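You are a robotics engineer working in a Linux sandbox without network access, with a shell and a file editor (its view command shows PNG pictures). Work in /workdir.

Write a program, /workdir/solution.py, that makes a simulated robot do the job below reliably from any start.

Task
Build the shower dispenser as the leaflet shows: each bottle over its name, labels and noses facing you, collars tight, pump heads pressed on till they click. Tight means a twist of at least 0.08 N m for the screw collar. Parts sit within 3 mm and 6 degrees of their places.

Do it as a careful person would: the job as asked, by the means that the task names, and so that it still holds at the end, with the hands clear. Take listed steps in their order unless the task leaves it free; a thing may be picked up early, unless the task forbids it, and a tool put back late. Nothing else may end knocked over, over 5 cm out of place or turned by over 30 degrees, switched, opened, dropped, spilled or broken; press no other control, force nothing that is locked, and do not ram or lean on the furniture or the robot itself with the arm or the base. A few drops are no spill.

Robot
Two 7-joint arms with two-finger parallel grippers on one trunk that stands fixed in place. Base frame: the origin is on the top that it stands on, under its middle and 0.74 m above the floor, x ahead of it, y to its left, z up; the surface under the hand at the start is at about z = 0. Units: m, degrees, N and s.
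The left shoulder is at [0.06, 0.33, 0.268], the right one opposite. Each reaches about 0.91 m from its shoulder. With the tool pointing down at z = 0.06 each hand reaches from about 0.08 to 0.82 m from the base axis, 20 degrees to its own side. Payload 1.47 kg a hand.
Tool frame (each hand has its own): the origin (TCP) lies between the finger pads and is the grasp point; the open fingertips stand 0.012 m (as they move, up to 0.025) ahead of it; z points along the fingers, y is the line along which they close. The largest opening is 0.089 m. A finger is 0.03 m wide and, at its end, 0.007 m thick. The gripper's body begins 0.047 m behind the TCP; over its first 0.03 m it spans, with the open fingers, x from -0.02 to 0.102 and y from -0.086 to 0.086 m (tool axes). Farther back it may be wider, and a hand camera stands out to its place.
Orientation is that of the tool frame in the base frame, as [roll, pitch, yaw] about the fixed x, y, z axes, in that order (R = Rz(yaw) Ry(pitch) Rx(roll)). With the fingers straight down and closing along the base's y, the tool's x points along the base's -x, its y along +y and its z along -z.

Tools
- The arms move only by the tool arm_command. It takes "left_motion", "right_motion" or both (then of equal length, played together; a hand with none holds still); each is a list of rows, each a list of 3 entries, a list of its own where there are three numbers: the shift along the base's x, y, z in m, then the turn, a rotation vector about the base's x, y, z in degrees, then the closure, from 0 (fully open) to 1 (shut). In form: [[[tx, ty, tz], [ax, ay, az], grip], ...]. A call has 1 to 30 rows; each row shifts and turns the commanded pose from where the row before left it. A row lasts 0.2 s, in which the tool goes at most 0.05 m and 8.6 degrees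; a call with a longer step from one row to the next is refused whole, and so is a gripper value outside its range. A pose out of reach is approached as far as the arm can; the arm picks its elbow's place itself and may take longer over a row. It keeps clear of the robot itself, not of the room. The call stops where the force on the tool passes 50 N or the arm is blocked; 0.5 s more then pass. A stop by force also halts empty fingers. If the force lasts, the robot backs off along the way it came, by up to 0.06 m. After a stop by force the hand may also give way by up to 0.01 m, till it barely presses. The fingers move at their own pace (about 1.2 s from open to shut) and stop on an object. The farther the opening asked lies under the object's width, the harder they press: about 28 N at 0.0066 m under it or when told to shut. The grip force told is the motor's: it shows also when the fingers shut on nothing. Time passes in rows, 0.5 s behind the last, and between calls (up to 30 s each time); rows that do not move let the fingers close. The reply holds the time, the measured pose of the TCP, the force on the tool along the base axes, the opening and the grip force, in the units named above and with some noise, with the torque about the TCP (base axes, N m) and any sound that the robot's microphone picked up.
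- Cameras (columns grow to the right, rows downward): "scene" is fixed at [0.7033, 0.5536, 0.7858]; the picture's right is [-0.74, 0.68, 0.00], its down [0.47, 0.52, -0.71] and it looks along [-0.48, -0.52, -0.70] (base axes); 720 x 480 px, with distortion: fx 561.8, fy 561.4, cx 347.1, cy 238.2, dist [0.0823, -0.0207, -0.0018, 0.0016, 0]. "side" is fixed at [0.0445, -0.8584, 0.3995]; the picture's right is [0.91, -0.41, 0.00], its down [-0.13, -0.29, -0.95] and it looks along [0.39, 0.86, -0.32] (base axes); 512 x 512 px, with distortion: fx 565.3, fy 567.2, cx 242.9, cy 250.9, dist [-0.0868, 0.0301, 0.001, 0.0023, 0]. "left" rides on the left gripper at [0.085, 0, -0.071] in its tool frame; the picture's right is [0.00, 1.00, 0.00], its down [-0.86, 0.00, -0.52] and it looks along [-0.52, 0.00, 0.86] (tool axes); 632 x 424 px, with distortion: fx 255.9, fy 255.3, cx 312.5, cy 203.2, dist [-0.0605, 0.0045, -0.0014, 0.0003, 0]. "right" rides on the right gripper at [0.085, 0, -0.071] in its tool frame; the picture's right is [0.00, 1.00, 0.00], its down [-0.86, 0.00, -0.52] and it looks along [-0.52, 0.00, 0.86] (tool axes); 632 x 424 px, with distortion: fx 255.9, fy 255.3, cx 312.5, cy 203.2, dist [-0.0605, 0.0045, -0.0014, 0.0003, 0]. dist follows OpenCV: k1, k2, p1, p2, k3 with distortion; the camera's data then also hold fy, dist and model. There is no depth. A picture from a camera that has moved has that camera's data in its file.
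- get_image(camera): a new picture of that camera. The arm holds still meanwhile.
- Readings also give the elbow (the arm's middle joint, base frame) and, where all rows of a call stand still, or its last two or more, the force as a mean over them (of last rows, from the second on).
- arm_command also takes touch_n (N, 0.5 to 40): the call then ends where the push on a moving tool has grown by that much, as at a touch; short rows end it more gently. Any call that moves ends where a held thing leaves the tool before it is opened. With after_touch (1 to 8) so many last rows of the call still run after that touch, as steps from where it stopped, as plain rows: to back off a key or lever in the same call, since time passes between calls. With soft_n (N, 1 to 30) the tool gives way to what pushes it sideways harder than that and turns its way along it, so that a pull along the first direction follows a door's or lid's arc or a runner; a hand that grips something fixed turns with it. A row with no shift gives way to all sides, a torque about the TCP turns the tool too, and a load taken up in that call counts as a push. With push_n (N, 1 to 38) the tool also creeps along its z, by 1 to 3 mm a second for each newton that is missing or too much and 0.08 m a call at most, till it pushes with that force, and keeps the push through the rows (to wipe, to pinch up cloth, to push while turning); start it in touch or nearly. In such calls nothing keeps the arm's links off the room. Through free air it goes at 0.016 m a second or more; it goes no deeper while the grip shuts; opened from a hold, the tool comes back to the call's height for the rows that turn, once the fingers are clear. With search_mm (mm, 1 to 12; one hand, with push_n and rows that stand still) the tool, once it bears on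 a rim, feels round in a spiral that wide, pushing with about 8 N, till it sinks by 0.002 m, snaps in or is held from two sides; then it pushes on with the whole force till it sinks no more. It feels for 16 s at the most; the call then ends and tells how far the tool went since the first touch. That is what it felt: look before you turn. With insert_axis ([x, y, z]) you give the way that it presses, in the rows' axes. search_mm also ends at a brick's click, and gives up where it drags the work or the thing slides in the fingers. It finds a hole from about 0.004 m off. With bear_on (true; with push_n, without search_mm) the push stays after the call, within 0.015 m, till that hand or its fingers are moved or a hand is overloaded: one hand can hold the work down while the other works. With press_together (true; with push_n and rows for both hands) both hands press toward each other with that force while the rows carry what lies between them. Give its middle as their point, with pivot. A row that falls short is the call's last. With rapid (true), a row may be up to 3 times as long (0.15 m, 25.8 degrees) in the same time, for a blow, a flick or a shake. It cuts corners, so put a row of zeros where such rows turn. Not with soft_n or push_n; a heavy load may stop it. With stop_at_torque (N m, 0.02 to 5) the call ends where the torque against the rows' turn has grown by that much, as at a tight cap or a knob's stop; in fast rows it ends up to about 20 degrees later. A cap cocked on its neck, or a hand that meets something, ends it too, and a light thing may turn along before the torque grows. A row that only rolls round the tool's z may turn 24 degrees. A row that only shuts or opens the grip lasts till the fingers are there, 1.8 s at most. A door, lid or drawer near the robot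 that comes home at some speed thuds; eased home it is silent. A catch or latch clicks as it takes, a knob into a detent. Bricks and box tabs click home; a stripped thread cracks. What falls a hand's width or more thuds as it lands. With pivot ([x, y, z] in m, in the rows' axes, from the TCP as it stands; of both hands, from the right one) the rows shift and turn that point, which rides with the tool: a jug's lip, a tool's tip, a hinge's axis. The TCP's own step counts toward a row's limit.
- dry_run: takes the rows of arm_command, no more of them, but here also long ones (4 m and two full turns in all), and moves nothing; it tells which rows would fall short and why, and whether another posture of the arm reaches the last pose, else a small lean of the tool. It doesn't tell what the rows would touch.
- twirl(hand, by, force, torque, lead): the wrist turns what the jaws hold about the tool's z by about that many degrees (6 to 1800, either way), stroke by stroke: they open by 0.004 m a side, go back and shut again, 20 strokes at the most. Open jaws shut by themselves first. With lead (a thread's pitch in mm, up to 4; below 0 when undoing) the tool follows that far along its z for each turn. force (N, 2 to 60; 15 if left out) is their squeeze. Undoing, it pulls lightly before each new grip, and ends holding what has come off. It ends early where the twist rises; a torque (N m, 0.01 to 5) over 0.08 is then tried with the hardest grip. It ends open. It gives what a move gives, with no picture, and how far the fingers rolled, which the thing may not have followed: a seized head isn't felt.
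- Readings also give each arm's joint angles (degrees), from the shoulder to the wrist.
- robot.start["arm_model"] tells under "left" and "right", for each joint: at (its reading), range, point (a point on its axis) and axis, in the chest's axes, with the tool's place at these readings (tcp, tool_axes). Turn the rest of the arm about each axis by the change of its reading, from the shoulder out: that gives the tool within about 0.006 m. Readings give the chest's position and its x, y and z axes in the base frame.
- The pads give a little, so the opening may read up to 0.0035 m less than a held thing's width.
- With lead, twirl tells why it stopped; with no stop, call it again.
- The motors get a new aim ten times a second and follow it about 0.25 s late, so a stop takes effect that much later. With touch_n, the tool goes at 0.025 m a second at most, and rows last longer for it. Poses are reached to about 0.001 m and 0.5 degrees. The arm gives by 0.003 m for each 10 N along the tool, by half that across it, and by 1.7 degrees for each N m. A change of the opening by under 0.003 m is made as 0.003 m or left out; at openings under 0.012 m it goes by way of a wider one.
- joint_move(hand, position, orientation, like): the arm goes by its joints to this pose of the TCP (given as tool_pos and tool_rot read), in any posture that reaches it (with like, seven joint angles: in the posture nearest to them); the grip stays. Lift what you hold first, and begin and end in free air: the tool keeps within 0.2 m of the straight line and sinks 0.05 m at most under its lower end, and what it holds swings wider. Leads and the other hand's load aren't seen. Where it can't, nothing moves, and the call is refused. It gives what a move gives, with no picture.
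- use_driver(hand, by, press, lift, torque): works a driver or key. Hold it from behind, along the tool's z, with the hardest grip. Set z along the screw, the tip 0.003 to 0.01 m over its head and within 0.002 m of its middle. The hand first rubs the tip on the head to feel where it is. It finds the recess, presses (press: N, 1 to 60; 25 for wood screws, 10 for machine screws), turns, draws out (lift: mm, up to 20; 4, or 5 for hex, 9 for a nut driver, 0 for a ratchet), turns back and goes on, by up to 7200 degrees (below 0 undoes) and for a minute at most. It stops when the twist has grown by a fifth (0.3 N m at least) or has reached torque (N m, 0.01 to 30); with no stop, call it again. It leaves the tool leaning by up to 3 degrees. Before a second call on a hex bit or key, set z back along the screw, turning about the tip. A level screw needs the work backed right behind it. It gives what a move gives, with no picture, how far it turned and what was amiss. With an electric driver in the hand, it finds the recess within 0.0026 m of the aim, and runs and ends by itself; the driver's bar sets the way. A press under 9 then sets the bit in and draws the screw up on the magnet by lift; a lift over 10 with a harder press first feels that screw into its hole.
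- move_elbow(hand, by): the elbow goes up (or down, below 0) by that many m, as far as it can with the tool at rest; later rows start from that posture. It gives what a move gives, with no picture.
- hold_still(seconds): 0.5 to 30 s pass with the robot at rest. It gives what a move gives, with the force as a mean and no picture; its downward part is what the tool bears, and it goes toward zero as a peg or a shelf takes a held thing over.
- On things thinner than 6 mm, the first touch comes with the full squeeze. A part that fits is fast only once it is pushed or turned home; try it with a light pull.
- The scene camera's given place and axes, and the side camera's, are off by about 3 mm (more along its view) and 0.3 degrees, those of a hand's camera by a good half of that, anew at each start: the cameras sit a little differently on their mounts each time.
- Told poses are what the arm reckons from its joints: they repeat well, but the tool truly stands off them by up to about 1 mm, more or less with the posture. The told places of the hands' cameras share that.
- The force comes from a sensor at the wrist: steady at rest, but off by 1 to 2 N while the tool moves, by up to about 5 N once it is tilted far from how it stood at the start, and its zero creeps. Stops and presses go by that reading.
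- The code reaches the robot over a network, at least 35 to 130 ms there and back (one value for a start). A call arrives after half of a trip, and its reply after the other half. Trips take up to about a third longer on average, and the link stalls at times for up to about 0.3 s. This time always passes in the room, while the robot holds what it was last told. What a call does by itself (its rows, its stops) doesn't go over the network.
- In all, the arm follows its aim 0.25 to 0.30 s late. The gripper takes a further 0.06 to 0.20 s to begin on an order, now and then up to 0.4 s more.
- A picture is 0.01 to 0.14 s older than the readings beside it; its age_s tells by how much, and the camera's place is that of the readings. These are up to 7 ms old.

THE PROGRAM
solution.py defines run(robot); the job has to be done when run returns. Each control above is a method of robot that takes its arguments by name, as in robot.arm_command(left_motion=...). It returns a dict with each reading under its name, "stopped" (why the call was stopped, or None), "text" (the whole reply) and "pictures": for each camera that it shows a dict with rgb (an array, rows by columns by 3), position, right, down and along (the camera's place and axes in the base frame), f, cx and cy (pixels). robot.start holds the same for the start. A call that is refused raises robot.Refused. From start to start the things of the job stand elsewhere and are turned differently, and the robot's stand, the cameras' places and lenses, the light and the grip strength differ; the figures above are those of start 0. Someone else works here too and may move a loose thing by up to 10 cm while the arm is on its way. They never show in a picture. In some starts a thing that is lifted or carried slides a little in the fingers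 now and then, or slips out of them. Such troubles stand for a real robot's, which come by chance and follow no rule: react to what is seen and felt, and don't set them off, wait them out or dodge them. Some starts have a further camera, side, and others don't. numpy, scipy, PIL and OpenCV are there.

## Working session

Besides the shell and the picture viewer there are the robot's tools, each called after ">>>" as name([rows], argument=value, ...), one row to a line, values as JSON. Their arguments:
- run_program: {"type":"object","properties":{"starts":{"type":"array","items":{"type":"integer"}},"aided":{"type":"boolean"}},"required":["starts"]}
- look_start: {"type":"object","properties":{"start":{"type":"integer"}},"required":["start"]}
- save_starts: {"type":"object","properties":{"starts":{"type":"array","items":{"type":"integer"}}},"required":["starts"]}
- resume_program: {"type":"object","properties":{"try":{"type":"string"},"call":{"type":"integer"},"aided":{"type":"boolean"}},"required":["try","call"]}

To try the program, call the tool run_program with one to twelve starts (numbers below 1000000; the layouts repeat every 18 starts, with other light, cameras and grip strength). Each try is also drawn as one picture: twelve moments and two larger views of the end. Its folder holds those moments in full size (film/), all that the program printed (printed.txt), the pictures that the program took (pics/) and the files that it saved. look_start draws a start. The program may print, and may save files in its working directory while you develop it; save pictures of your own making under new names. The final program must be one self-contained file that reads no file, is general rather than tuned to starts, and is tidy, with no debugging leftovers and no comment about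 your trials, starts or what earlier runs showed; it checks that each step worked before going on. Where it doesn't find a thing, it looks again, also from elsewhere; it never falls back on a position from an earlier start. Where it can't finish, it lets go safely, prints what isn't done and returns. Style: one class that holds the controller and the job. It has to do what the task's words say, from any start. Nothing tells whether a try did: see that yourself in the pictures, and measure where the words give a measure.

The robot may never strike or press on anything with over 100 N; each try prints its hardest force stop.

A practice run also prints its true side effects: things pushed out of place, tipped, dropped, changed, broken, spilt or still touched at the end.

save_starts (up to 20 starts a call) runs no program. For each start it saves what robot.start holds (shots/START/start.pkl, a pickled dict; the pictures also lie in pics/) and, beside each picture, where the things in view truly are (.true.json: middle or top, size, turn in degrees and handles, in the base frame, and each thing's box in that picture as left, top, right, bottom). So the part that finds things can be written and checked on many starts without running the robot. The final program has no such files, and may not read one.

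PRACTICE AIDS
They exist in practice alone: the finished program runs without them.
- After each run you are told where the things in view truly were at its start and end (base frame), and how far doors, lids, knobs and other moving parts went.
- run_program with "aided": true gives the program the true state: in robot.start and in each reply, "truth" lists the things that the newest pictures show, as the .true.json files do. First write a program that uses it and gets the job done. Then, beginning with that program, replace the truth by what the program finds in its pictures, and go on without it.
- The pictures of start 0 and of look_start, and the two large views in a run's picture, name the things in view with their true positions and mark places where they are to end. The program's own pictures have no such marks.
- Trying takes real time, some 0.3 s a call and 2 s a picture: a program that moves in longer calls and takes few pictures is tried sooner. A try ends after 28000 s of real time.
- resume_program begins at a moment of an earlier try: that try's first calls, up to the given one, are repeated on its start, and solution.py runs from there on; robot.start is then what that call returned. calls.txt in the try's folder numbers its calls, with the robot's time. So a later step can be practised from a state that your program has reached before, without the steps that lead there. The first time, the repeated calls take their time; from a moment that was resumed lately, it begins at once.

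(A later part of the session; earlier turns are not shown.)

```bash
cd /workdir && cat src/a_geom.py src/b_shapes.py
```

```text
"""Builds the shower dispenser: holder, bottles, locking bar, pumps, collars and pump heads.

Every thing is modelled as a few convex solids. The same solids give the outlines that are fitted to
the hand cameras' pictures and the clearances by which grasps and paths are chosen.
"""
import functools
import itertools
from types import SimpleNamespace as Record

import cv2
import numpy as np
from scipy import ndimage
from scipy.spatial import ConvexHull
from scipy.spatial.transform import Rotation

MM = 0.001
HANDS = ("left", "right")
X, Y, Z = np.eye(3)


def shift(*offset):
    """Transform that moves by a vector."""
    frame = np.eye(4)
    frame[:3, 3] = np.ravel(offset)
    return frame


def turn(axis, degrees=1.0):
    """Transform that turns about an axis through the origin."""
    frame = np.eye(4)
    frame[:3, :3] = cv2.Rodrigues(np.asarray(axis, float) * np.radians(degrees))[0]
    return frame


def inverse(frame):
    return np.linalg.inv(frame)


def carry(frame, points):
    """Points, given in a frame, in the axes that the frame is given in."""
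    return np.asarray(points) @ frame[:3, :3].T + frame[:3, 3]


def unit(vectors):
    return vectors / np.maximum(np.linalg.norm(vectors, axis=-1, keepdims=True), 1e-12)


def angle(a, b):
    return np.degrees(np.arccos(np.clip(unit(a) @ unit(b), -1, 1)))


def wrap(degrees):
    return (degrees + 180) % 360 - 180


def heading(vector):
    return np.degrees(np.arctan2(vector[1], vector[0]))


def change(start, end):
    """Shift (m) and rotation vector (degrees) from one frame to another."""
    spin = Rotation.from_matrix(end[:3, :3] @ start[:3, :3].T).as_rotvec(degrees=True)
    return end[:3, 3] - start[:3, 3], spin


def moved(frame, offset=(0, 0, 0), spin=(0, 0, 0)):
    """A frame shifted along the base axes and turned about its own origin."""
    result = turn(spin) @ frame
    result[:3, 3] = frame[:3, 3] + offset
    return result


def upright(frame):
    """The frame with its z axis set plumb."""
    plumb = moved(frame, spin=unit(np.cross(frame[:3, 2], Z)) * angle(frame[:3, 2], Z))
    return shift(frame[:3, 3]) @ turn(Z, heading(plumb[:3, 0]))


def down(yaw, pitch=0.0):
    """Tool axes with the fingers down, the camera looking toward the yaw, tipped forward by the pitch."""
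    return turn(Z, yaw) @ turn(Y, 180 - pitch)


def along(origin, direction):
    """A frame at a point with its z axis in a direction."""
    return shift(origin) @ turn(unit(np.cross(Z, direction) + 1e-9 * X), angle(Z, direction))


def ring(z, a, b=None, corner=0.0, x=0.0, y=0.0):
    """Level circle of radius a, or rectangle of half sides a and b, from millimetres."""
    if b is None:
        b = corner = a
    step = 15 if a == corner else 30
    cos, sin = (f(np.radians(np.arange(step / 2, 360, step))) for f in (np.cos, np.sin))
    across, along = [np.sign(w) * (half - corner) + 1.005 * corner * w for w, half in ((cos, a), (sin, b))]
    return np.unique(np.c_[across + x, along + y, np.full(len(cos), z)], axis=0) * MM


def solid(colour, *rings):
    """Convex hull of some rings."""
    corners = np.vstack(rings)
    hull = ConvexHull(corners)
    middle = (corners.min(0) + corners.max(0)) / 2
    return Record(colour=colour, corners=corners, middle=middle, faces=corners[hull.simplices], area=hull.area,
                  planes=np.unique(hull.equations.round(7), axis=0),
                  radius=np.linalg.norm(corners - middle, axis=1).max())


def strew(piece, count):
    """Points spread over a solid's faces, most of them near its edges."""
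    chance = np.random.default_rng(0)
    faces = piece.faces
    area = np.linalg.norm(np.cross(faces[:, 1] - faces[:, 0], faces[:, 2] - faces[:, 0]), axis=1)
    picked = faces[np.searchsorted(np.cumsum(area), (np.arange(count) + 0.5) / count * area.sum())]
    return np.einsum("nk,nkj->nj", chance.dirichlet((0.3, 0.3, 0.3), count), picked)


def prism(colour, z0, z1, *section, **place):
    return solid(colour, ring(z0, *section, **place), ring(z1, *section, **place))


def mouth(rim, facing=Z):
    """Rim of a dark opening, seen from the side that it faces."""
    return Record(colour="hole", corners=rim, middle=rim.mean(0), facing=facing)


def shape(solids, mouths=(), symmetry=1):
    corners = np.vstack([s.corners for s in solids])
    middle = (corners.min(0) + corners.max(0)) / 2
    skin = np.vstack([corners] + [strew(s, int(np.clip(s.area / 0.008 ** 2, 10, 300))) for s in solids])
    return Record(solids=solids, mouths=list(mouths), symmetry=symmetry, corners=corners, skin=skin,
                  middle=middle, radius=np.linalg.norm(corners - middle, axis=1).max())


def bottle_shape(colour):
    body = solid(colour, ring(0, 21, 21, 5), ring(3, 23, 23, 7), ring(96, 23, 23, 7), ring(102, 20, 20, 8),
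                 ring(107, 13))
    return shape([body, prism(colour, 106, 135, 10.8)], [mouth(ring(135, 8.5))], symmetry=4)


@functools.cache
def hand_shape(opening):
    """Gripper and wrist in the tool frame, at an opening in whole millimetres."""
    half, tip = opening / 2, fingertip(opening * MM) / MM
    pieces = []
    for side in (1, -1):
        pieces += [
            solid("black", ring(tip, 15, 3.5, y=side * (half + 3.5)), ring(tip - 10, 15, 3.5, y=side * (half + 3.5)),
                  ring(tip - 24, 15, 7.5, y=side * (half + 7.5)), ring(tip - 37, 15, 7.5, y=side * (half + 7.5))),
            solid("black", ring(tip - 37, 15, 8, y=side * (half + 9)), ring(tip - 61, 15, 16, y=side * (half + 20)),
                  ring(tip - 76, 8, 26, y=side * (half + 24)))]
    pieces += [solid("white", ring(-46, 21, 40), ring(-59, 27, 54), ring(-90, 33, 55), ring(-150, 40, 55, 30)),
               prism("white", -125, -79, 18, 21, x=-44), prism("black", -106, -60, 22, 18, x=93),
               solid("black", ring(-128, 12, 12, x=42), ring(-85, 12, 12, x=80)),
               prism("white", -188, -150, 41, 58, 38), prism("white", -300, -185, 46)]
    return shape(pieces)


def fingertip(opening):
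    """How far the fingertips stand ahead of the TCP."""
    return np.sqrt(0.055 ** 2 - (opening / 2 - 0.009) ** 2) - 0.030


BOTTLES = ("green", "cream", "brown")
POCKETS = np.array([-66, 0, 66])
SHAPES = {
    "holder": shape([prism("slate", 0, 35, 125, 45, 1)]
                    + [prism("steel", z0, z1, r, x=x) for x in (-110, 110) for z0, z1, r in ((35, 121, 6), (121, 135, 4))],
                    [mouth(ring(35, 24, 24, x=x)) for x in POCKETS], symmetry=2),
    **{colour: bottle_shape(colour) for colour in BOTTLES},
    "bar": shape([prism("wood", 0, 8, 122, 20)], [mouth(ring(8, 12.2, x=x)) for x in POCKETS]
                 + [mouth(ring(8, 4.8, x=x)) for x in (-110, 110)], symmetry=2),
    "pump": shape([prism("black", 2, 14, 7), prism("black", 14, 33.5, 4), prism("white", 0, 2, 11),
                   prism("white", -30, 0, 7.5), prism("white", -118, -30, 2.5)], symmetry=0),
    "collar": shape([solid("gold", ring(0, 15.7), ring(21.5, 15.7), ring(23, 14.5))],
                    [mouth(ring(23, 7.5)), mouth(ring(0, 12), -Z)], symmetry=0),
    "head": shape([solid("black", ring(12, 12), ring(20.5, 12), ring(22, 10.5)), prism("black", 0, 12, 8),
                   solid("black", ring(14.2, 2, 16, 2, y=-26), ring(17, 3.4, 16.5, 3, y=-26.5), ring(19.8, 2, 15, 2, y=-25)),
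                   prism("black", 10, 15, 3, y=-40)], [mouth(ring(0, 4.2), -Z)]),
    "bottle board": shape([prism("board", 0, 8, 135, 80)]
                          + [prism("wood", 8, 16, 3, 26, x=x, y=-45) for x in (-33, 33)]),
    "pump board": shape([prism("board", 0, 8, 95, 100), prism("wood", 120, 130, 90, 20, y=70)]
                        + [prism("wood", 8, 120, 5, 20, x=x, y=70) for x in (-85, 85)]),
    "leaflet": shape([solid("white", ring(2, 210, 2, y=-94), ring(265, 210, 2, y=94)), prism("white", 0, 3, 210, 96)]),
    "column": shape([prism("white", 0, 400, 68)]),
    "limb": shape([prism("white", -60, 340, 60)]),
    "mast": shape([prism("white", 0, 45, 48), prism("black", 45, 130, 56), prism("black", 130, 800, 28)]),
}
FLAT = ("holder", "bottle board", "pump board", "leaflet")
DARK_IN_PLACES = ("black", "slate", "steel", "wood", "gold", "white") + BOTTLES
LOOK_ALIKE = {"black": DARK_IN_PLACES, "dark": DARK_IN_PLACES, "slate": ("black",), "cream": ("white", "wood"), "white": ("cream",)}
CHANCE = np.random.default_rng(1)
LOW, ANY = (0.02,), (0.015, 0.03, 0.05, 0.075, 0.11)
SIGNS = {
    "leaflet": [("white", 0.15, (0.03, 0.08), 4)], "holder": [("slate", 0.09, LOW, 2)],
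    "pump board": [("board", 0.14, LOW, 6)], "bottle board": [("board", 0.1, LOW, 6)],
    "bar": [("dark", 0.024, (0.01, 0.022), 8)], "green": [("green", 0.046, ANY, 2)], "brown": [("brown", 0.046, ANY, 4)],
    "cream": [("cream", 0.046, ANY, 6), ("dark", 0.017, (0.138,), 3)], "pump": [("black", 0.014, ANY, 6)],
    "collar": [("gold", 0.032, ANY, 7)], "head": [("black", 0.024, ANY, 7)],
}
TABLE = ((0.06, 0.76), (-0.62, 0.62))


def project(view, points):
    """Pixel places of points in a view."""
    local = carry(view.inward, points)
    flat = local[..., :2] / np.maximum(local[..., 2:], 1e-3)
    x, y = flat[..., 0], flat[..., 1]
    square = np.minimum(x * x + y * y, 3.0)
    k1, k2, p1, p2, k3 = view.dist
    gain = 1 + square * (k1 + square * (k2 + square * k3)) + 2 * (p1 * y + p2 * x)
    return (flat * gain[..., None] + square[..., None] * np.array([p2, p1])) * view.focal + view.centre


def in_picture(view, pixels, border=2):
    return ((pixels > border) & (pixels < np.array(view.image.shape[1::-1]) - 1 - border)).all(-1)


def sample(image, pixels):
    """Image values at a table of pixel places."""
    return cv2.remap(image, pixels.astype(np.float32), None, cv2.INTER_LINEAR,
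                     borderMode=cv2.BORDER_REPLICATE).astype(np.float32)


def pierce(piece, origin, rays):
    """At which multiple of each ray it enters a solid; infinite where it misses."""
    depth = np.full(len(rays), np.inf)
    toward = piece.middle - origin
    along = unit(rays) @ toward
    close = (toward @ toward - along ** 2 < piece.radius ** 2) & (along > -piece.radius)
    if close.any():
        slope = rays[close] @ piece.planes[:, :3].T + 1e-15
        cross = -(piece.planes[:, :3] @ origin + piece.planes[:, 3]) / slope
        enter, leave = np.where(slope < 0, cross, 0).max(1), np.where(slope > 0, cross, np.inf).min(1)
        depth[close] = np.where((enter < leave) & (enter > 0), enter, np.inf)
    return depth


def gap(things, points, reach=0.03):
    """Distance of each point from the nearest thing, up to the reach; below zero inside."""
    distance = np.full(len(points), reach)
    for thing in things:
        local = carry(inverse(thing.pose), points)
        near = np.flatnonzero(np.linalg.norm(local - thing.shape.middle, axis=1) < thing.shape.radius + reach)
        for piece in thing.shape.solids if len(near) else ():
            close = near[np.linalg.norm(local[near] - piece.middle, axis=1) < piece.radius + reach]
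            outside = (local[close] @ piece.planes[:, :3].T + piece.planes[:, 3]).max(1, initial=-1)
            distance[close] = np.minimum(distance[close], outside)
    return distance


def clearance(movers, obstacles, reach=0.03):
    """Least distance of some things from the table and from other things, up to the reach."""
    least = reach
    for mover in movers:
        skin = carry(mover.pose, mover.shape.skin)
        least = min(least, skin[:, 2].min())
        for other in obstacles:
            if np.linalg.norm(middle_of(other) - middle_of(mover)) < other.shape.radius + mover.shape.radius + least:
                ahead = gap([other], skin, reach).min()
                least = min(least, ahead)
                if ahead < reach:
                    least = min(least, gap([mover], carry(other.pose, other.shape.skin), reach).min())
            if least < -0.004:
                return least
    return least


def middle_of(thing):
    return carry(thing.pose, thing.shape.middle)


def outline(thing, view, others):
    """Points on a thing's visible outline: place, outward direction in the picture, colour inside."""
    to_camera = view.inward @ thing.pose
    eye = inverse(to_camera)[:3, 3]
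    pieces = thing.shape.solids + [m for m in thing.shape.mouths if unit(eye - m.middle) @ m.facing > 0.25]
    points, normals, owners = [], [], []
    for index, piece in enumerate(pieces):
        local = carry(to_camera, piece.corners)
        if local[:, 2].min() < 0.01:
            continue
        flat = local[:, :2] / local[:, 2:] * view.focal
        order = cv2.convexHull(flat.astype(np.float32), returnPoints=False).ravel()
        order = np.r_[order, order[0]]
        sides = np.diff(flat[order], axis=0)
        run = np.r_[0, np.cumsum(np.linalg.norm(sides, axis=1))]
        count = int(np.clip(run[-1] / 3, 6, 110))
        at = np.interp((np.arange(count) + 0.5) / count * run[-1], run, np.arange(len(run)))
        side = at.astype(int)
        first, second = piece.corners[order[side]], piece.corners[order[side + 1]]
        points.append(first + (second - first) * (at - side)[:, None])
        normals.append(unit(sides[side][:, ::-1] * [1, -1]))
        owners.append(np.full(count, index))
    if not points:
        return np.zeros((0, 3)), np.zeros((0, 2)), np.zeros(0, str)
    points, normals, owners = carry(thing.pose, np.vstack(points)), np.vstack(normals), np.concatenate(owners)
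    colours = np.array([piece.colour for piece in pieces])[owners]
    local = carry(view.inward, points)
    beside = local + 1.5 * np.c_[normals / view.focal, np.zeros(len(local))] * local[:, 2:]
    keep = in_picture(view, project(view, points), 5)
    for other in [thing] + others:
        frame = inverse(view.inward @ other.pose)
        for index, piece in enumerate(other.shape.solids):
            depth = pierce(piece, frame[:3, 3], beside @ frame[:3, :3].T)
            hidden = (depth < 0.985) | (np.isfinite(depth) & (colours == piece.colour))
            keep &= ~hidden | ((owners == index) & (other is thing))
    return points[keep], normals[keep], colours[keep]
```

```bash
cd /workdir && cat src/b_colour.py | cut -c1-160 | tail -22; cat src/c_fit.py src/c_search.py src/c_print.py
```

```text
    "board": (-3.0, 10.2, -8.3, -2.3, -4.3, -23.8, -2.0, 30.1, 16.0, -11.7),
    "white": (0.4, -0.8, 2.3, 3.0, -3.7, -18.6, -3.4, 0.2, 0.1, -17.7),
}


def colour_maps(image):
    """For each colour of the job, how likely (0 to 255) each pixel is to have it."""
    total = image.sum(2) + 45
    a, b = 10 * (image[..., 0] - image[..., 1]) / total, 10 * (image[..., 1] - image[..., 2]) / total
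    c = np.sqrt(image.mean(2) / 64) - 1.3
    terms = np.stack([np.ones_like(a), a, b, c, a * a, b * b, c * c, a * b, a * c, b * c], -1)
    logits = terms @ np.array(list(COLOURS.values()) + [(0,) * 10], np.float32).T
    odds = np.exp(logits - logits.max(2, keepdims=True))
    odds /= odds.sum(2, keepdims=True)
    maps = {name: odds[..., index] for index, name in enumerate(COLOURS)}
    maps["white"] = maps["cream"] = maps["white"] + maps["cream"]
    maps["black"] = maps["slate"] = maps["black"] + maps["slate"]
    light = image.mean(2) + 10
    maps["dark"] = np.maximum(maps["black"], np.clip(3 - 3.3 * light / cv2.GaussianBlur(light, (0, 0), 6), 0, 1))
    return {name: (255 * chance).astype(np.uint8) for name, chance in maps.items()}


def find_edges(view, points, normals, colours, reach):
    """How many pixels outward the picture's edge lies from each outline point, and how sure that is."""
    steps = np.arange(-reach - 2, reach + 2.1, 0.5)
    line = project(view, points)[:, None] + steps[:, None] * normals[:, None]
    profile = sample(view.image, line)
    slope = np.linalg.norm(profile[:, 2:] - profile[:, :-2], axis=2)[:, 2:-2]
    own = np.ones(line.shape[:2])
    for colour in set(colours) & set(view.maps):
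        own[colours == colour] = sample(view.maps[colour], line[colours == colour]) / 255
    inside, outside = own[:, :-8], own[:, 8:]
    known = np.isin(colours, list(view.maps))[:, None]
    match = np.where(known, 0.12 + inside * (1 - 0.8 * outside), 0.6)
    before, here, after = slope[:, :-2], slope[:, 1:-1], slope[:, 2:]
    merit = np.tanh(here / 2.5 / np.sqrt(profile.mean(2)[:, 4:-4] + 20)) * match * (here >= before) * (here >= after)
    best = np.argmax(merit * np.exp(-0.5 * (steps[4:-4] / reach) ** 2), axis=1)
    before, here, after, merit = (a[np.arange(len(best)), best] for a in (before, here, after, merit))
    peak = 0.25 * (after - before) / np.maximum(2 * here - before - after, 1e-6)
    return steps[4:-4][best] + np.clip(peak, -0.25, 0.25), merit


def leverage(view, points, normals, frame):
    """Pixels that outline points move outward for each shift along and turn about a frame's axes."""
    local = carry(view.inward, points)
    pull = normals * view.focal / local[:, 2:]
    pull = np.c_[pull, -(pull * local[:, :2]).sum(1) / local[:, 2]] @ view.inward[:3, :3]
    return np.c_[pull @ frame[:3, :3], np.cross(points - frame[:3, 3], pull) @ frame[:3, :3]]


def twist(values):
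    return shift(values[:3]) @ turn(np.degrees(values[3:]))


def spread(*values):
    """Prior deviations of a pose from three millimetres and three degrees."""
    return np.r_[np.array(values[:3]) * MM, np.radians(values[3:])]


FREE = spread(15, 15, 15, 20, 20, 20)
LEVEL = spread(30, 30, 0.05, 0.02, 0.02, 20)
MOUNT = spread(2, 2, 2, 0.25, 0.25, 0.25)


def fit(things, views, others, priors, reaches=(6, 4, 3, 2, 2), axes=None, trims=None):
    """Moves things till their outlines lie on the pictures' edges; with trims, the cameras too.

    A prior holds along the given axes, else along the base axes through the thing's middle.
    """
    frames = [shift(middle_of(t)) if axes is None else axes for t in things]
    origins = [t.pose for t in things]
    weights = np.concatenate(list(priors) + [MOUNT] * 2) ** -2.0
    state = np.zeros(len(weights))
    mounts = dict(trims or {})
    for reach in reaches:
        rows, misses, merits, owners = [], [], [], []
        for (index, thing), view in itertools.product(enumerate(things), views):
            points, normals, colours = outline(thing, view, [o for o in others + view.arms if o is not thing])
            if len(points) < 5:
                continue
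            miss, merit = find_edges(view, points, normals, colours, reach)
            row = np.zeros((len(points), len(state)))
            row[:, 6 * index:6 * index + 6] = leverage(view, points, normals, frames[index])
            if trims:
                column = 6 * (len(things) + HANDS.index(view.hand))
                row[:, column:column + 6] = -leverage(view, points, normals, view.camera)
            rows.append(row), misses.append(miss), merits.append(merit), owners.append(np.full(len(miss), index))
        if not rows:
            return [0.0] * len(things)
        rows, misses, merits, owners = (np.concatenate(a) for a in (rows, misses, merits, owners))
        step = np.zeros(len(state))
        for scale in reach * np.array([0.8, 0.5, 0.3, 0.3]):
            trust = merits / (1 + ((misses - rows @ step) / scale) ** 2) ** 2
            step = np.linalg.solve(rows.T * trust @ rows + np.diag(weights), rows.T @ (trust * misses) - weights * state)
        state += step
        for index, thing in enumerate(things):
            thing.pose = frames[index] @ twist(state[6 * index:6 * index + 6]) @ inverse(frames[index]) @ origins[index]
        if trims:
            for hand, values in zip(HANDS, state[-12:].reshape(2, 6)):
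                trims[hand] = mounts[hand] @ twist(values)
            for view in views:
                view.camera = view.told @ trims[view.hand]
                view.inward = inverse(view.camera)
    agreement = merits * np.exp(-0.5 * ((misses - rows @ step) / 0.8) ** 2)
    return [agreement[owners == index].sum() / ((owners == index).sum() + 10) for index in range(len(things))]


def new_thing(kind, pose):
    return Record(kind=kind, shape=SHAPES[kind], pose=pose, quality=0.0, slot=None, done=False, failures=0)


def new_hand(pose, opening):
    return Record(kind="hand", shape=hand_shape(int(np.clip(round(opening / MM), 0, 89))), pose=pose)


def table_tint(view):
    """The colour of the bare table top in a view, or None where too little of it shows."""
    spots = np.stack(np.meshgrid(np.arange(0.12, 0.5, 0.01), np.arange(-0.5, 0.5, 0.01), 0), -1).reshape(-1, 3)
    pixels = project(view, spots)
    shades = sample(view.image, pixels[None])[0][in_picture(view, pixels)] + 1
    red, blue = shades[:, 0] / shades[:, 1], shades[:, 2] / shades[:, 1]
    shades = shades[(red > 0.98) & (red < 1.32) & (blue > 0.6) & (blue < 0.93) & (abs(shades[:, 1] - 170) < 20)]
    return np.median(shades / shades.mean(1, keepdims=True), axis=0) if len(shades) > 100 else None


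def hide(view, things):
    """Notes in a view how far off the known things are, and which colour they show."""
    rows, columns = view.image.shape[:2]
    pixels = np.stack(np.meshgrid(np.arange(1.5, columns, 4), np.arange(1.5, rows, 4)), -1)
    lens = np.vstack([np.c_[np.diag(view.focal), view.centre], Z])
    flat = cv2.undistortPoints(pixels.reshape(-1, 1, 2), lens, view.dist).reshape(-1, 2)
    rays = np.c_[flat, np.ones(len(flat))]
    depth, colour = np.full(len(rays), np.inf), np.full(len(rays), "", "U8")
    for thing in things + view.arms:
        frame = inverse(view.inward @ thing.pose)
        for piece in thing.shape.solids:
            hit = pierce(piece, frame[:3, 3], rays @ frame[:3, :3].T)
            colour[hit < depth] = "print" if thing.kind == "leaflet" else piece.colour
            depth = np.minimum(depth, hit)
    view.depth, view.shown = depth.reshape(pixels.shape[:2]), colour.reshape(pixels.shape[:2])
    view.limits = {}


def likeness(view, colour, points):
    """How likely the picture shows a colour at each point, and whether it can tell there at all."""
    if colour not in view.limits:
        alike = np.isin(view.shown, (colour, "print") + LOOK_ALIKE.get(colour, ()))
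        view.limits[colour] = ndimage.minimum_filter(np.where(alike, 0, view.depth + 0.012), 2)
    pixels = project(view, points)
    seen = in_picture(view, pixels)
    column, row = (np.where(seen, pixels[..., axis] + 0.5, 0).astype(int) for axis in (0, 1))
    depth = points @ view.inward[2, :3] + view.inward[2, 3]
    seen &= (depth > 0.02) & (depth < view.limits[colour][row // 4, column // 4])
    return view.maps[colour][row, column] / 255, seen


def hints(views, colour, width, heights, count):
    """The places over the table where the views agree best on a patch of some colour and width."""
    cell = 0.006
    grid = np.stack(np.meshgrid(*(np.arange(*span, cell) for span in TABLE), heights, indexing="ij"), -1)
    votes, voters = np.zeros(grid.shape[:3]), np.full(grid.shape[:3], 0.7)
    for view in views:
        value, seen = likeness(view, colour, grid)
        votes += np.where(seen, np.sqrt(value), 0)
        voters += seen
    agreed = (votes / voters) ** 2
    blur = np.array([width, width, 0]) / cell
    patch = ndimage.gaussian_filter(agreed, blur / 4) - ndimage.gaussian_filter(agreed, blur * 0.8)
    patch[(grid[..., 0] > 0.67) | (abs(grid[..., 1]) > 0.57)] = -1
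    places = []
    for _ in range(count):
        place = grid[np.unravel_index(np.argmax(patch), patch.shape)]
        places.append(place)
        patch[np.linalg.norm((grid - place) * (1, 1, 0.5), axis=-1) < 0.015 + 0.4 * width] = -1
    return places


def probes(form, margin):
    """For each colour of a shape: points just inside it and just outside it, and their normals."""
    total = sum(np.sqrt(piece.area) for piece in form.solids)
    groups = []
    for piece in (p for p in form.solids if p.colour in COLOURS):
        skin = strew(piece, int(90 * np.sqrt(piece.area) / total))
        normals = unit(np.exp((skin @ piece.planes[:, :3].T + piece.planes[:, 3]) / margin) @ piece.planes[:, :3])
        bare = gap([Record(shape=form, pose=np.eye(4))], skin + margin * normals) > 0.3 * margin
        groups.append((piece.colour, (skin - 0.001 * normals)[bare], (skin + margin * normals)[bare], normals[bare]))
    for hole in form.mouths:
        spots = (hole.corners[::6] + 2 * hole.middle) / 3
        groups.append(("dark", spots, spots, np.tile(hole.facing, (len(spots), 1))))
    return {colour: [np.vstack([g[i] for g in groups if g[0] == colour]) for i in (1, 2, 3)]
            for colour in {g[0] for g in groups}}


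def rate(groups, turns, origins, views):
    """For many poses, how well a thing covers its colours in the views and no more than that."""
    sums = np.zeros((4, len(turns)))
    for colour, group in groups.items():
        inner, outer, normals = ((turns @ points.T).transpose(0, 2, 1) for points in group)
        inner, outer = inner + origins[:, None], outer + origins[:, None]
        for view in views:
            facing = (normals * unit(view.camera[:3, 3] - inner)).sum(-1)
            for row, points, counts in ((0, inner, facing > -0.2), (2, outer, abs(facing) < 0.4)):
                value, seen = likeness(view, colour, points)
                sums[row] += (value * (seen & counts)).sum(1)
                sums[row + 1] += (counts * np.where(seen, 1, 0.25)).sum(1)
    return sums[0] / (sums[1] + 1) - 0.7 * sums[2] / (sums[3] + 1)


def resting_turns(kind, chance, count):
    """Random ways for a thing to stand or lie, and a few ways to lean."""
    hull = ConvexHull(SHAPES[kind].corners)
    faces = hull.points[hull.simplices]
    area = np.linalg.norm(np.cross(faces[:, 1] - faces[:, 0], faces[:, 2] - faces[:, 0]), axis=1)
    below = hull.equations[chance.choice(len(area), count, p=area / area.sum()), :3]
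    below[-count // 4:] = unit(below[-count // 4:] + chance.normal(0, 0.5, (count // 4, 3)))
    below[:count if kind in FLAT + ("bar",) else count // 4] = -Z
    tip = unit(np.cross(below, -Z) + 1e-9 * X) * np.arccos(np.clip(-below[:, 2:], -1, 1))
    yaws = np.radians(chance.normal(-90, 15, count) if kind == "leaflet" else chance.uniform(0, 360, count))
    return (Rotation.from_rotvec(np.outer(yaws, Z)) * Rotation.from_rotvec(tip)).as_matrix()


def ground(place, things):
    """Height of what lies under a place."""
    drops = [place[2]]
    for thing in things:
        frame = inverse(thing.pose)
        drops += [pierce(piece, carry(frame, place), -frame[None, :3, 2])[0] for piece in thing.shape.solids]
    return place[2] - min(drops)


def swarm(kind, place, views, known):
    """The best rated poses of a thing that rests near a place."""
    form, chance, count = SHAPES[kind], CHANCE, 1000
    groups = probes(form, 0.003 + 0.06 * form.radius)
    floor = 0 if kind in FLAT else ground(place + 0.004 * Z, known)
    free = np.array([1, 1, kind not in FLAT])
    turns = resting_turns(kind, chance, count)
    origins = place - turns @ form.solids[0].middle + chance.normal(0, 0.3 * form.radius, (count, 3))
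    origins[:, 2] = floor - (turns[:, 2] @ form.corners.T).min(1)
    kept = (np.zeros((0, 3, 3)), np.zeros((0, 3)), np.zeros(0))
    for fineness in 0.8 ** np.arange(10):
        lowest = (turns[:, 2] @ form.corners.T).min(1) + origins[:, 2]
        origins[:, 2] += np.clip(lowest, max(floor - 0.035, 0), floor + 0.01) - lowest
        scores = rate(groups, turns, origins, views)
        turns, origins, scores = (np.concatenate(pair) for pair in zip(kept, (turns, origins, scores)))
        leaders = distinct(form, turns, origins, scores, int(6 + 24 * fineness ** 2))
        kept = (turns[leaders], origins[leaders], scores[leaders])
        parents = np.repeat(leaders, 200 // len(leaders))
        spins = chance.normal(0, 0.3 * fineness, (len(parents), 3)) * (Z if kind in FLAT else 1)
        middles = origins[parents] + turns[parents] @ form.solids[0].middle
        turns = Rotation.from_rotvec(spins).as_matrix() @ turns[parents]
        origins = middles - turns @ form.solids[0].middle
        origins += chance.normal(0, 0.13 * form.radius * fineness, origins.shape) * free
    return [(score, shift(origin) @ turn(Rotation.from_matrix(axes).as_rotvec(degrees=True)))
            for axes, origin, score in zip(*kept)]


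def distinct(form, turns, origins, scores, count):
    """Indices of the best poses that differ clearly from all better ones."""
    chosen, scores = [], scores.copy()
    while len(chosen) < count and np.isfinite(scores.max()):
        best = np.argmax(scores)
        chosen.append(best)
        relative = turns[best].T @ turns
        about = np.arctan2(relative[:, 1, 0], relative[:, 0, 0])
        scores[(relative[:, 2, 2] > 0.95) & (np.cos(about * form.symmetry) >= np.cos(0.35 * form.symmetry))
               & (np.linalg.norm(origins - origins[best], axis=1) < 0.4 * form.radius)] = -np.inf
    return np.array(chosen)


def views_of(place, views, count=6):
    """The nearest views that have a place in the picture."""
    showing = [v for v in views if in_picture(v, project(v, place), 10) and carry(v.inward, place)[2] > 0.02]
    return sorted(showing, key=lambda v: np.linalg.norm(v.camera[:3, 3] - place))[:count]


def try_pose(kind, pose, views, known):
    """A thing fitted to the views from a guessed pose; its quality tells how well it fits."""
    thing = new_thing(kind, pose)
    prior = LEVEL if kind in FLAT else FREE
    if kind == "bar":
        thing.pose, prior = upright(pose), spread(20, 20, 10, 0.05, 0.05, 20)
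    thing.quality = fit([thing], views, known, [prior], (16, 12, 9, 6, 4, 3, 2) if kind in FLAT else (8, 6, 4, 3, 2, 2))[0]
    if kind not in FLAT + ("bar",):
        skin = carry(thing.pose, thing.shape.skin)
        hover = min(skin[:, 2].min(), gap(known, skin).min())
        thing.quality *= np.interp(hover, (-0.01, -0.003, 0.003, 0.007), (0.3, 1, 1, 0.6))
    return thing


def best_near(kind, place, views, known, guesses=()):
    """The thing of a kind that fits the views best near a place."""
    poses = list(guesses)
    if kind in BOTTLES and place[2] > 0.12:
        leans = [np.eye(4)] * 2 + [turn(turn(Z, toward)[:3, 0], 13) for toward in range(0, 360, 60)]
        poses += [shift(place) @ lean @ turn(Z, yaw + 22 * (index % 2)) @ shift(0, 0, -0.135)
                  for index, lean in enumerate(leans) for yaw in (0, 45)]
    else:
        rated = swarm(kind, place, views, known)
        poses += [pose for score, pose in rated if score >= 0.6 * rated[0][0]]
    return max((try_pose(kind, pose, views, known) for pose in poses or [shift(place)]), key=lambda t: t.quality)


def polish(thing, views, known):
    """The best of a thing and its fits from shifted, turned and flipped poses."""
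    if thing.shape.radius > 0.1:
        nudges = [shift(axis * size * thing.shape.radius) for axis in (X, Y) for size in (0.15, -0.15, 0.4, -0.4)]
    else:
        nudges = [turn(X, 180), turn(Y, 180)] + [turn(axis, by) for axis in (X, Y, Z) for by in (20, -20, 50, -50)]
    for nudge in nudges:
        pivot = shift(thing.shape.middle * Z)
        other = try_pose(thing.kind, thing.pose @ pivot @ nudge @ inverse(pivot), views, known)
        thing = other if other.quality > thing.quality else thing
    return thing


def search(kind, views, known, wanted=1, places=()):
    """Up to so many things of a kind that the views show apart from the known things."""
    for view in views:
        hide(view, known)
    found, taken = [], []
    for place in list(places) or [place for sign in SIGNS[kind] for place in hints(views, *sign)]:
        near = views_of(place, views)
        if len(near) > 1:
            found.append(best_near(kind, place, near, known))
    for thing in sorted(found, key=lambda t: -t.quality):
        if len(taken) < wanted and gap(taken, carry(thing.pose, thing.shape.solids[0].middle[None]))[0] > 0.005:
            taken.append(polish(thing, views_of(middle_of(thing), views, 8), known))
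    return taken


def print_strength(face, across, along, views, others):
    """How strongly lines of print show on a face (its z is the normal); None where no view tells."""
    grid = np.stack(np.meshgrid(np.arange(-across, across + 1), np.arange(-along, along + 1), 0), -1)[:, :, 0]
    points, readings = carry(face, grid * MM), []
    for view in views:
        eye, pixels = view.camera[:3, 3], project(view, points)
        steps = np.diff(pixels[:2, :2], axis=0)[0, 0], np.diff(pixels[:2, :2], axis=1)[0, 0]
        detail = abs(np.linalg.det(steps)) / np.linalg.norm(steps[1])
        if unit(eye - face[:3, 3]) @ face[:3, 2] < 0.3 or detail < 0.35 or not in_picture(view, pixels).all():
            continue
        clear = np.ones(points.shape[:2], bool)
        for other in others + view.arms:
            frame = inverse(other.pose)
            for piece in other.shape.solids:
                clear &= pierce(piece, carry(frame, eye), (points.reshape(-1, 3) - eye) @ frame[:3, :3].T).reshape(clear.shape) > 0.99
        clear = ndimage.minimum_filter(clear, 15)
        if clear.mean() > 0.4:
            light = sample(view.image, pixels).mean(2)
            lines = ndimage.gaussian_filter(light, (1, 2.5)) - ndimage.gaussian_filter(light, (3.5, 2.5))
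            readings.append((detail * clear.mean(), 100 * np.sqrt(np.mean(lines[clear] ** 2)) / (light[clear].mean() + 30)))
    if readings:
        return np.mean([strength for detail, strength in readings if detail > 0.7 * max(readings)[0]])
    return None


def face_forward(thing, views, others):
    """Turns a bottle's or the holder's frame so that its print is at -y; tells whether that is sure."""
    if thing.kind == "holder":
        face, size, plain = shift(0, -0.0345, 0.035), (90, 7), 4.0
    else:
        face, size, plain = shift(0, -0.023, 0.058) @ turn(X, 90), (10, 33), 1.6
    poses = [thing.pose @ turn(Z, yaw) for yaw in np.arange(0, 360, 360 / thing.shape.symmetry)]
    strengths = [print_strength(pose @ face, *size, views, others) for pose in poses]
    ranks = np.array([plain if strength is None else strength for strength in strengths])
    thing.pose = poses[np.argmax(ranks)]
    second, first = np.sort(ranks)[-2:]
    return first > 1.6 * second
```

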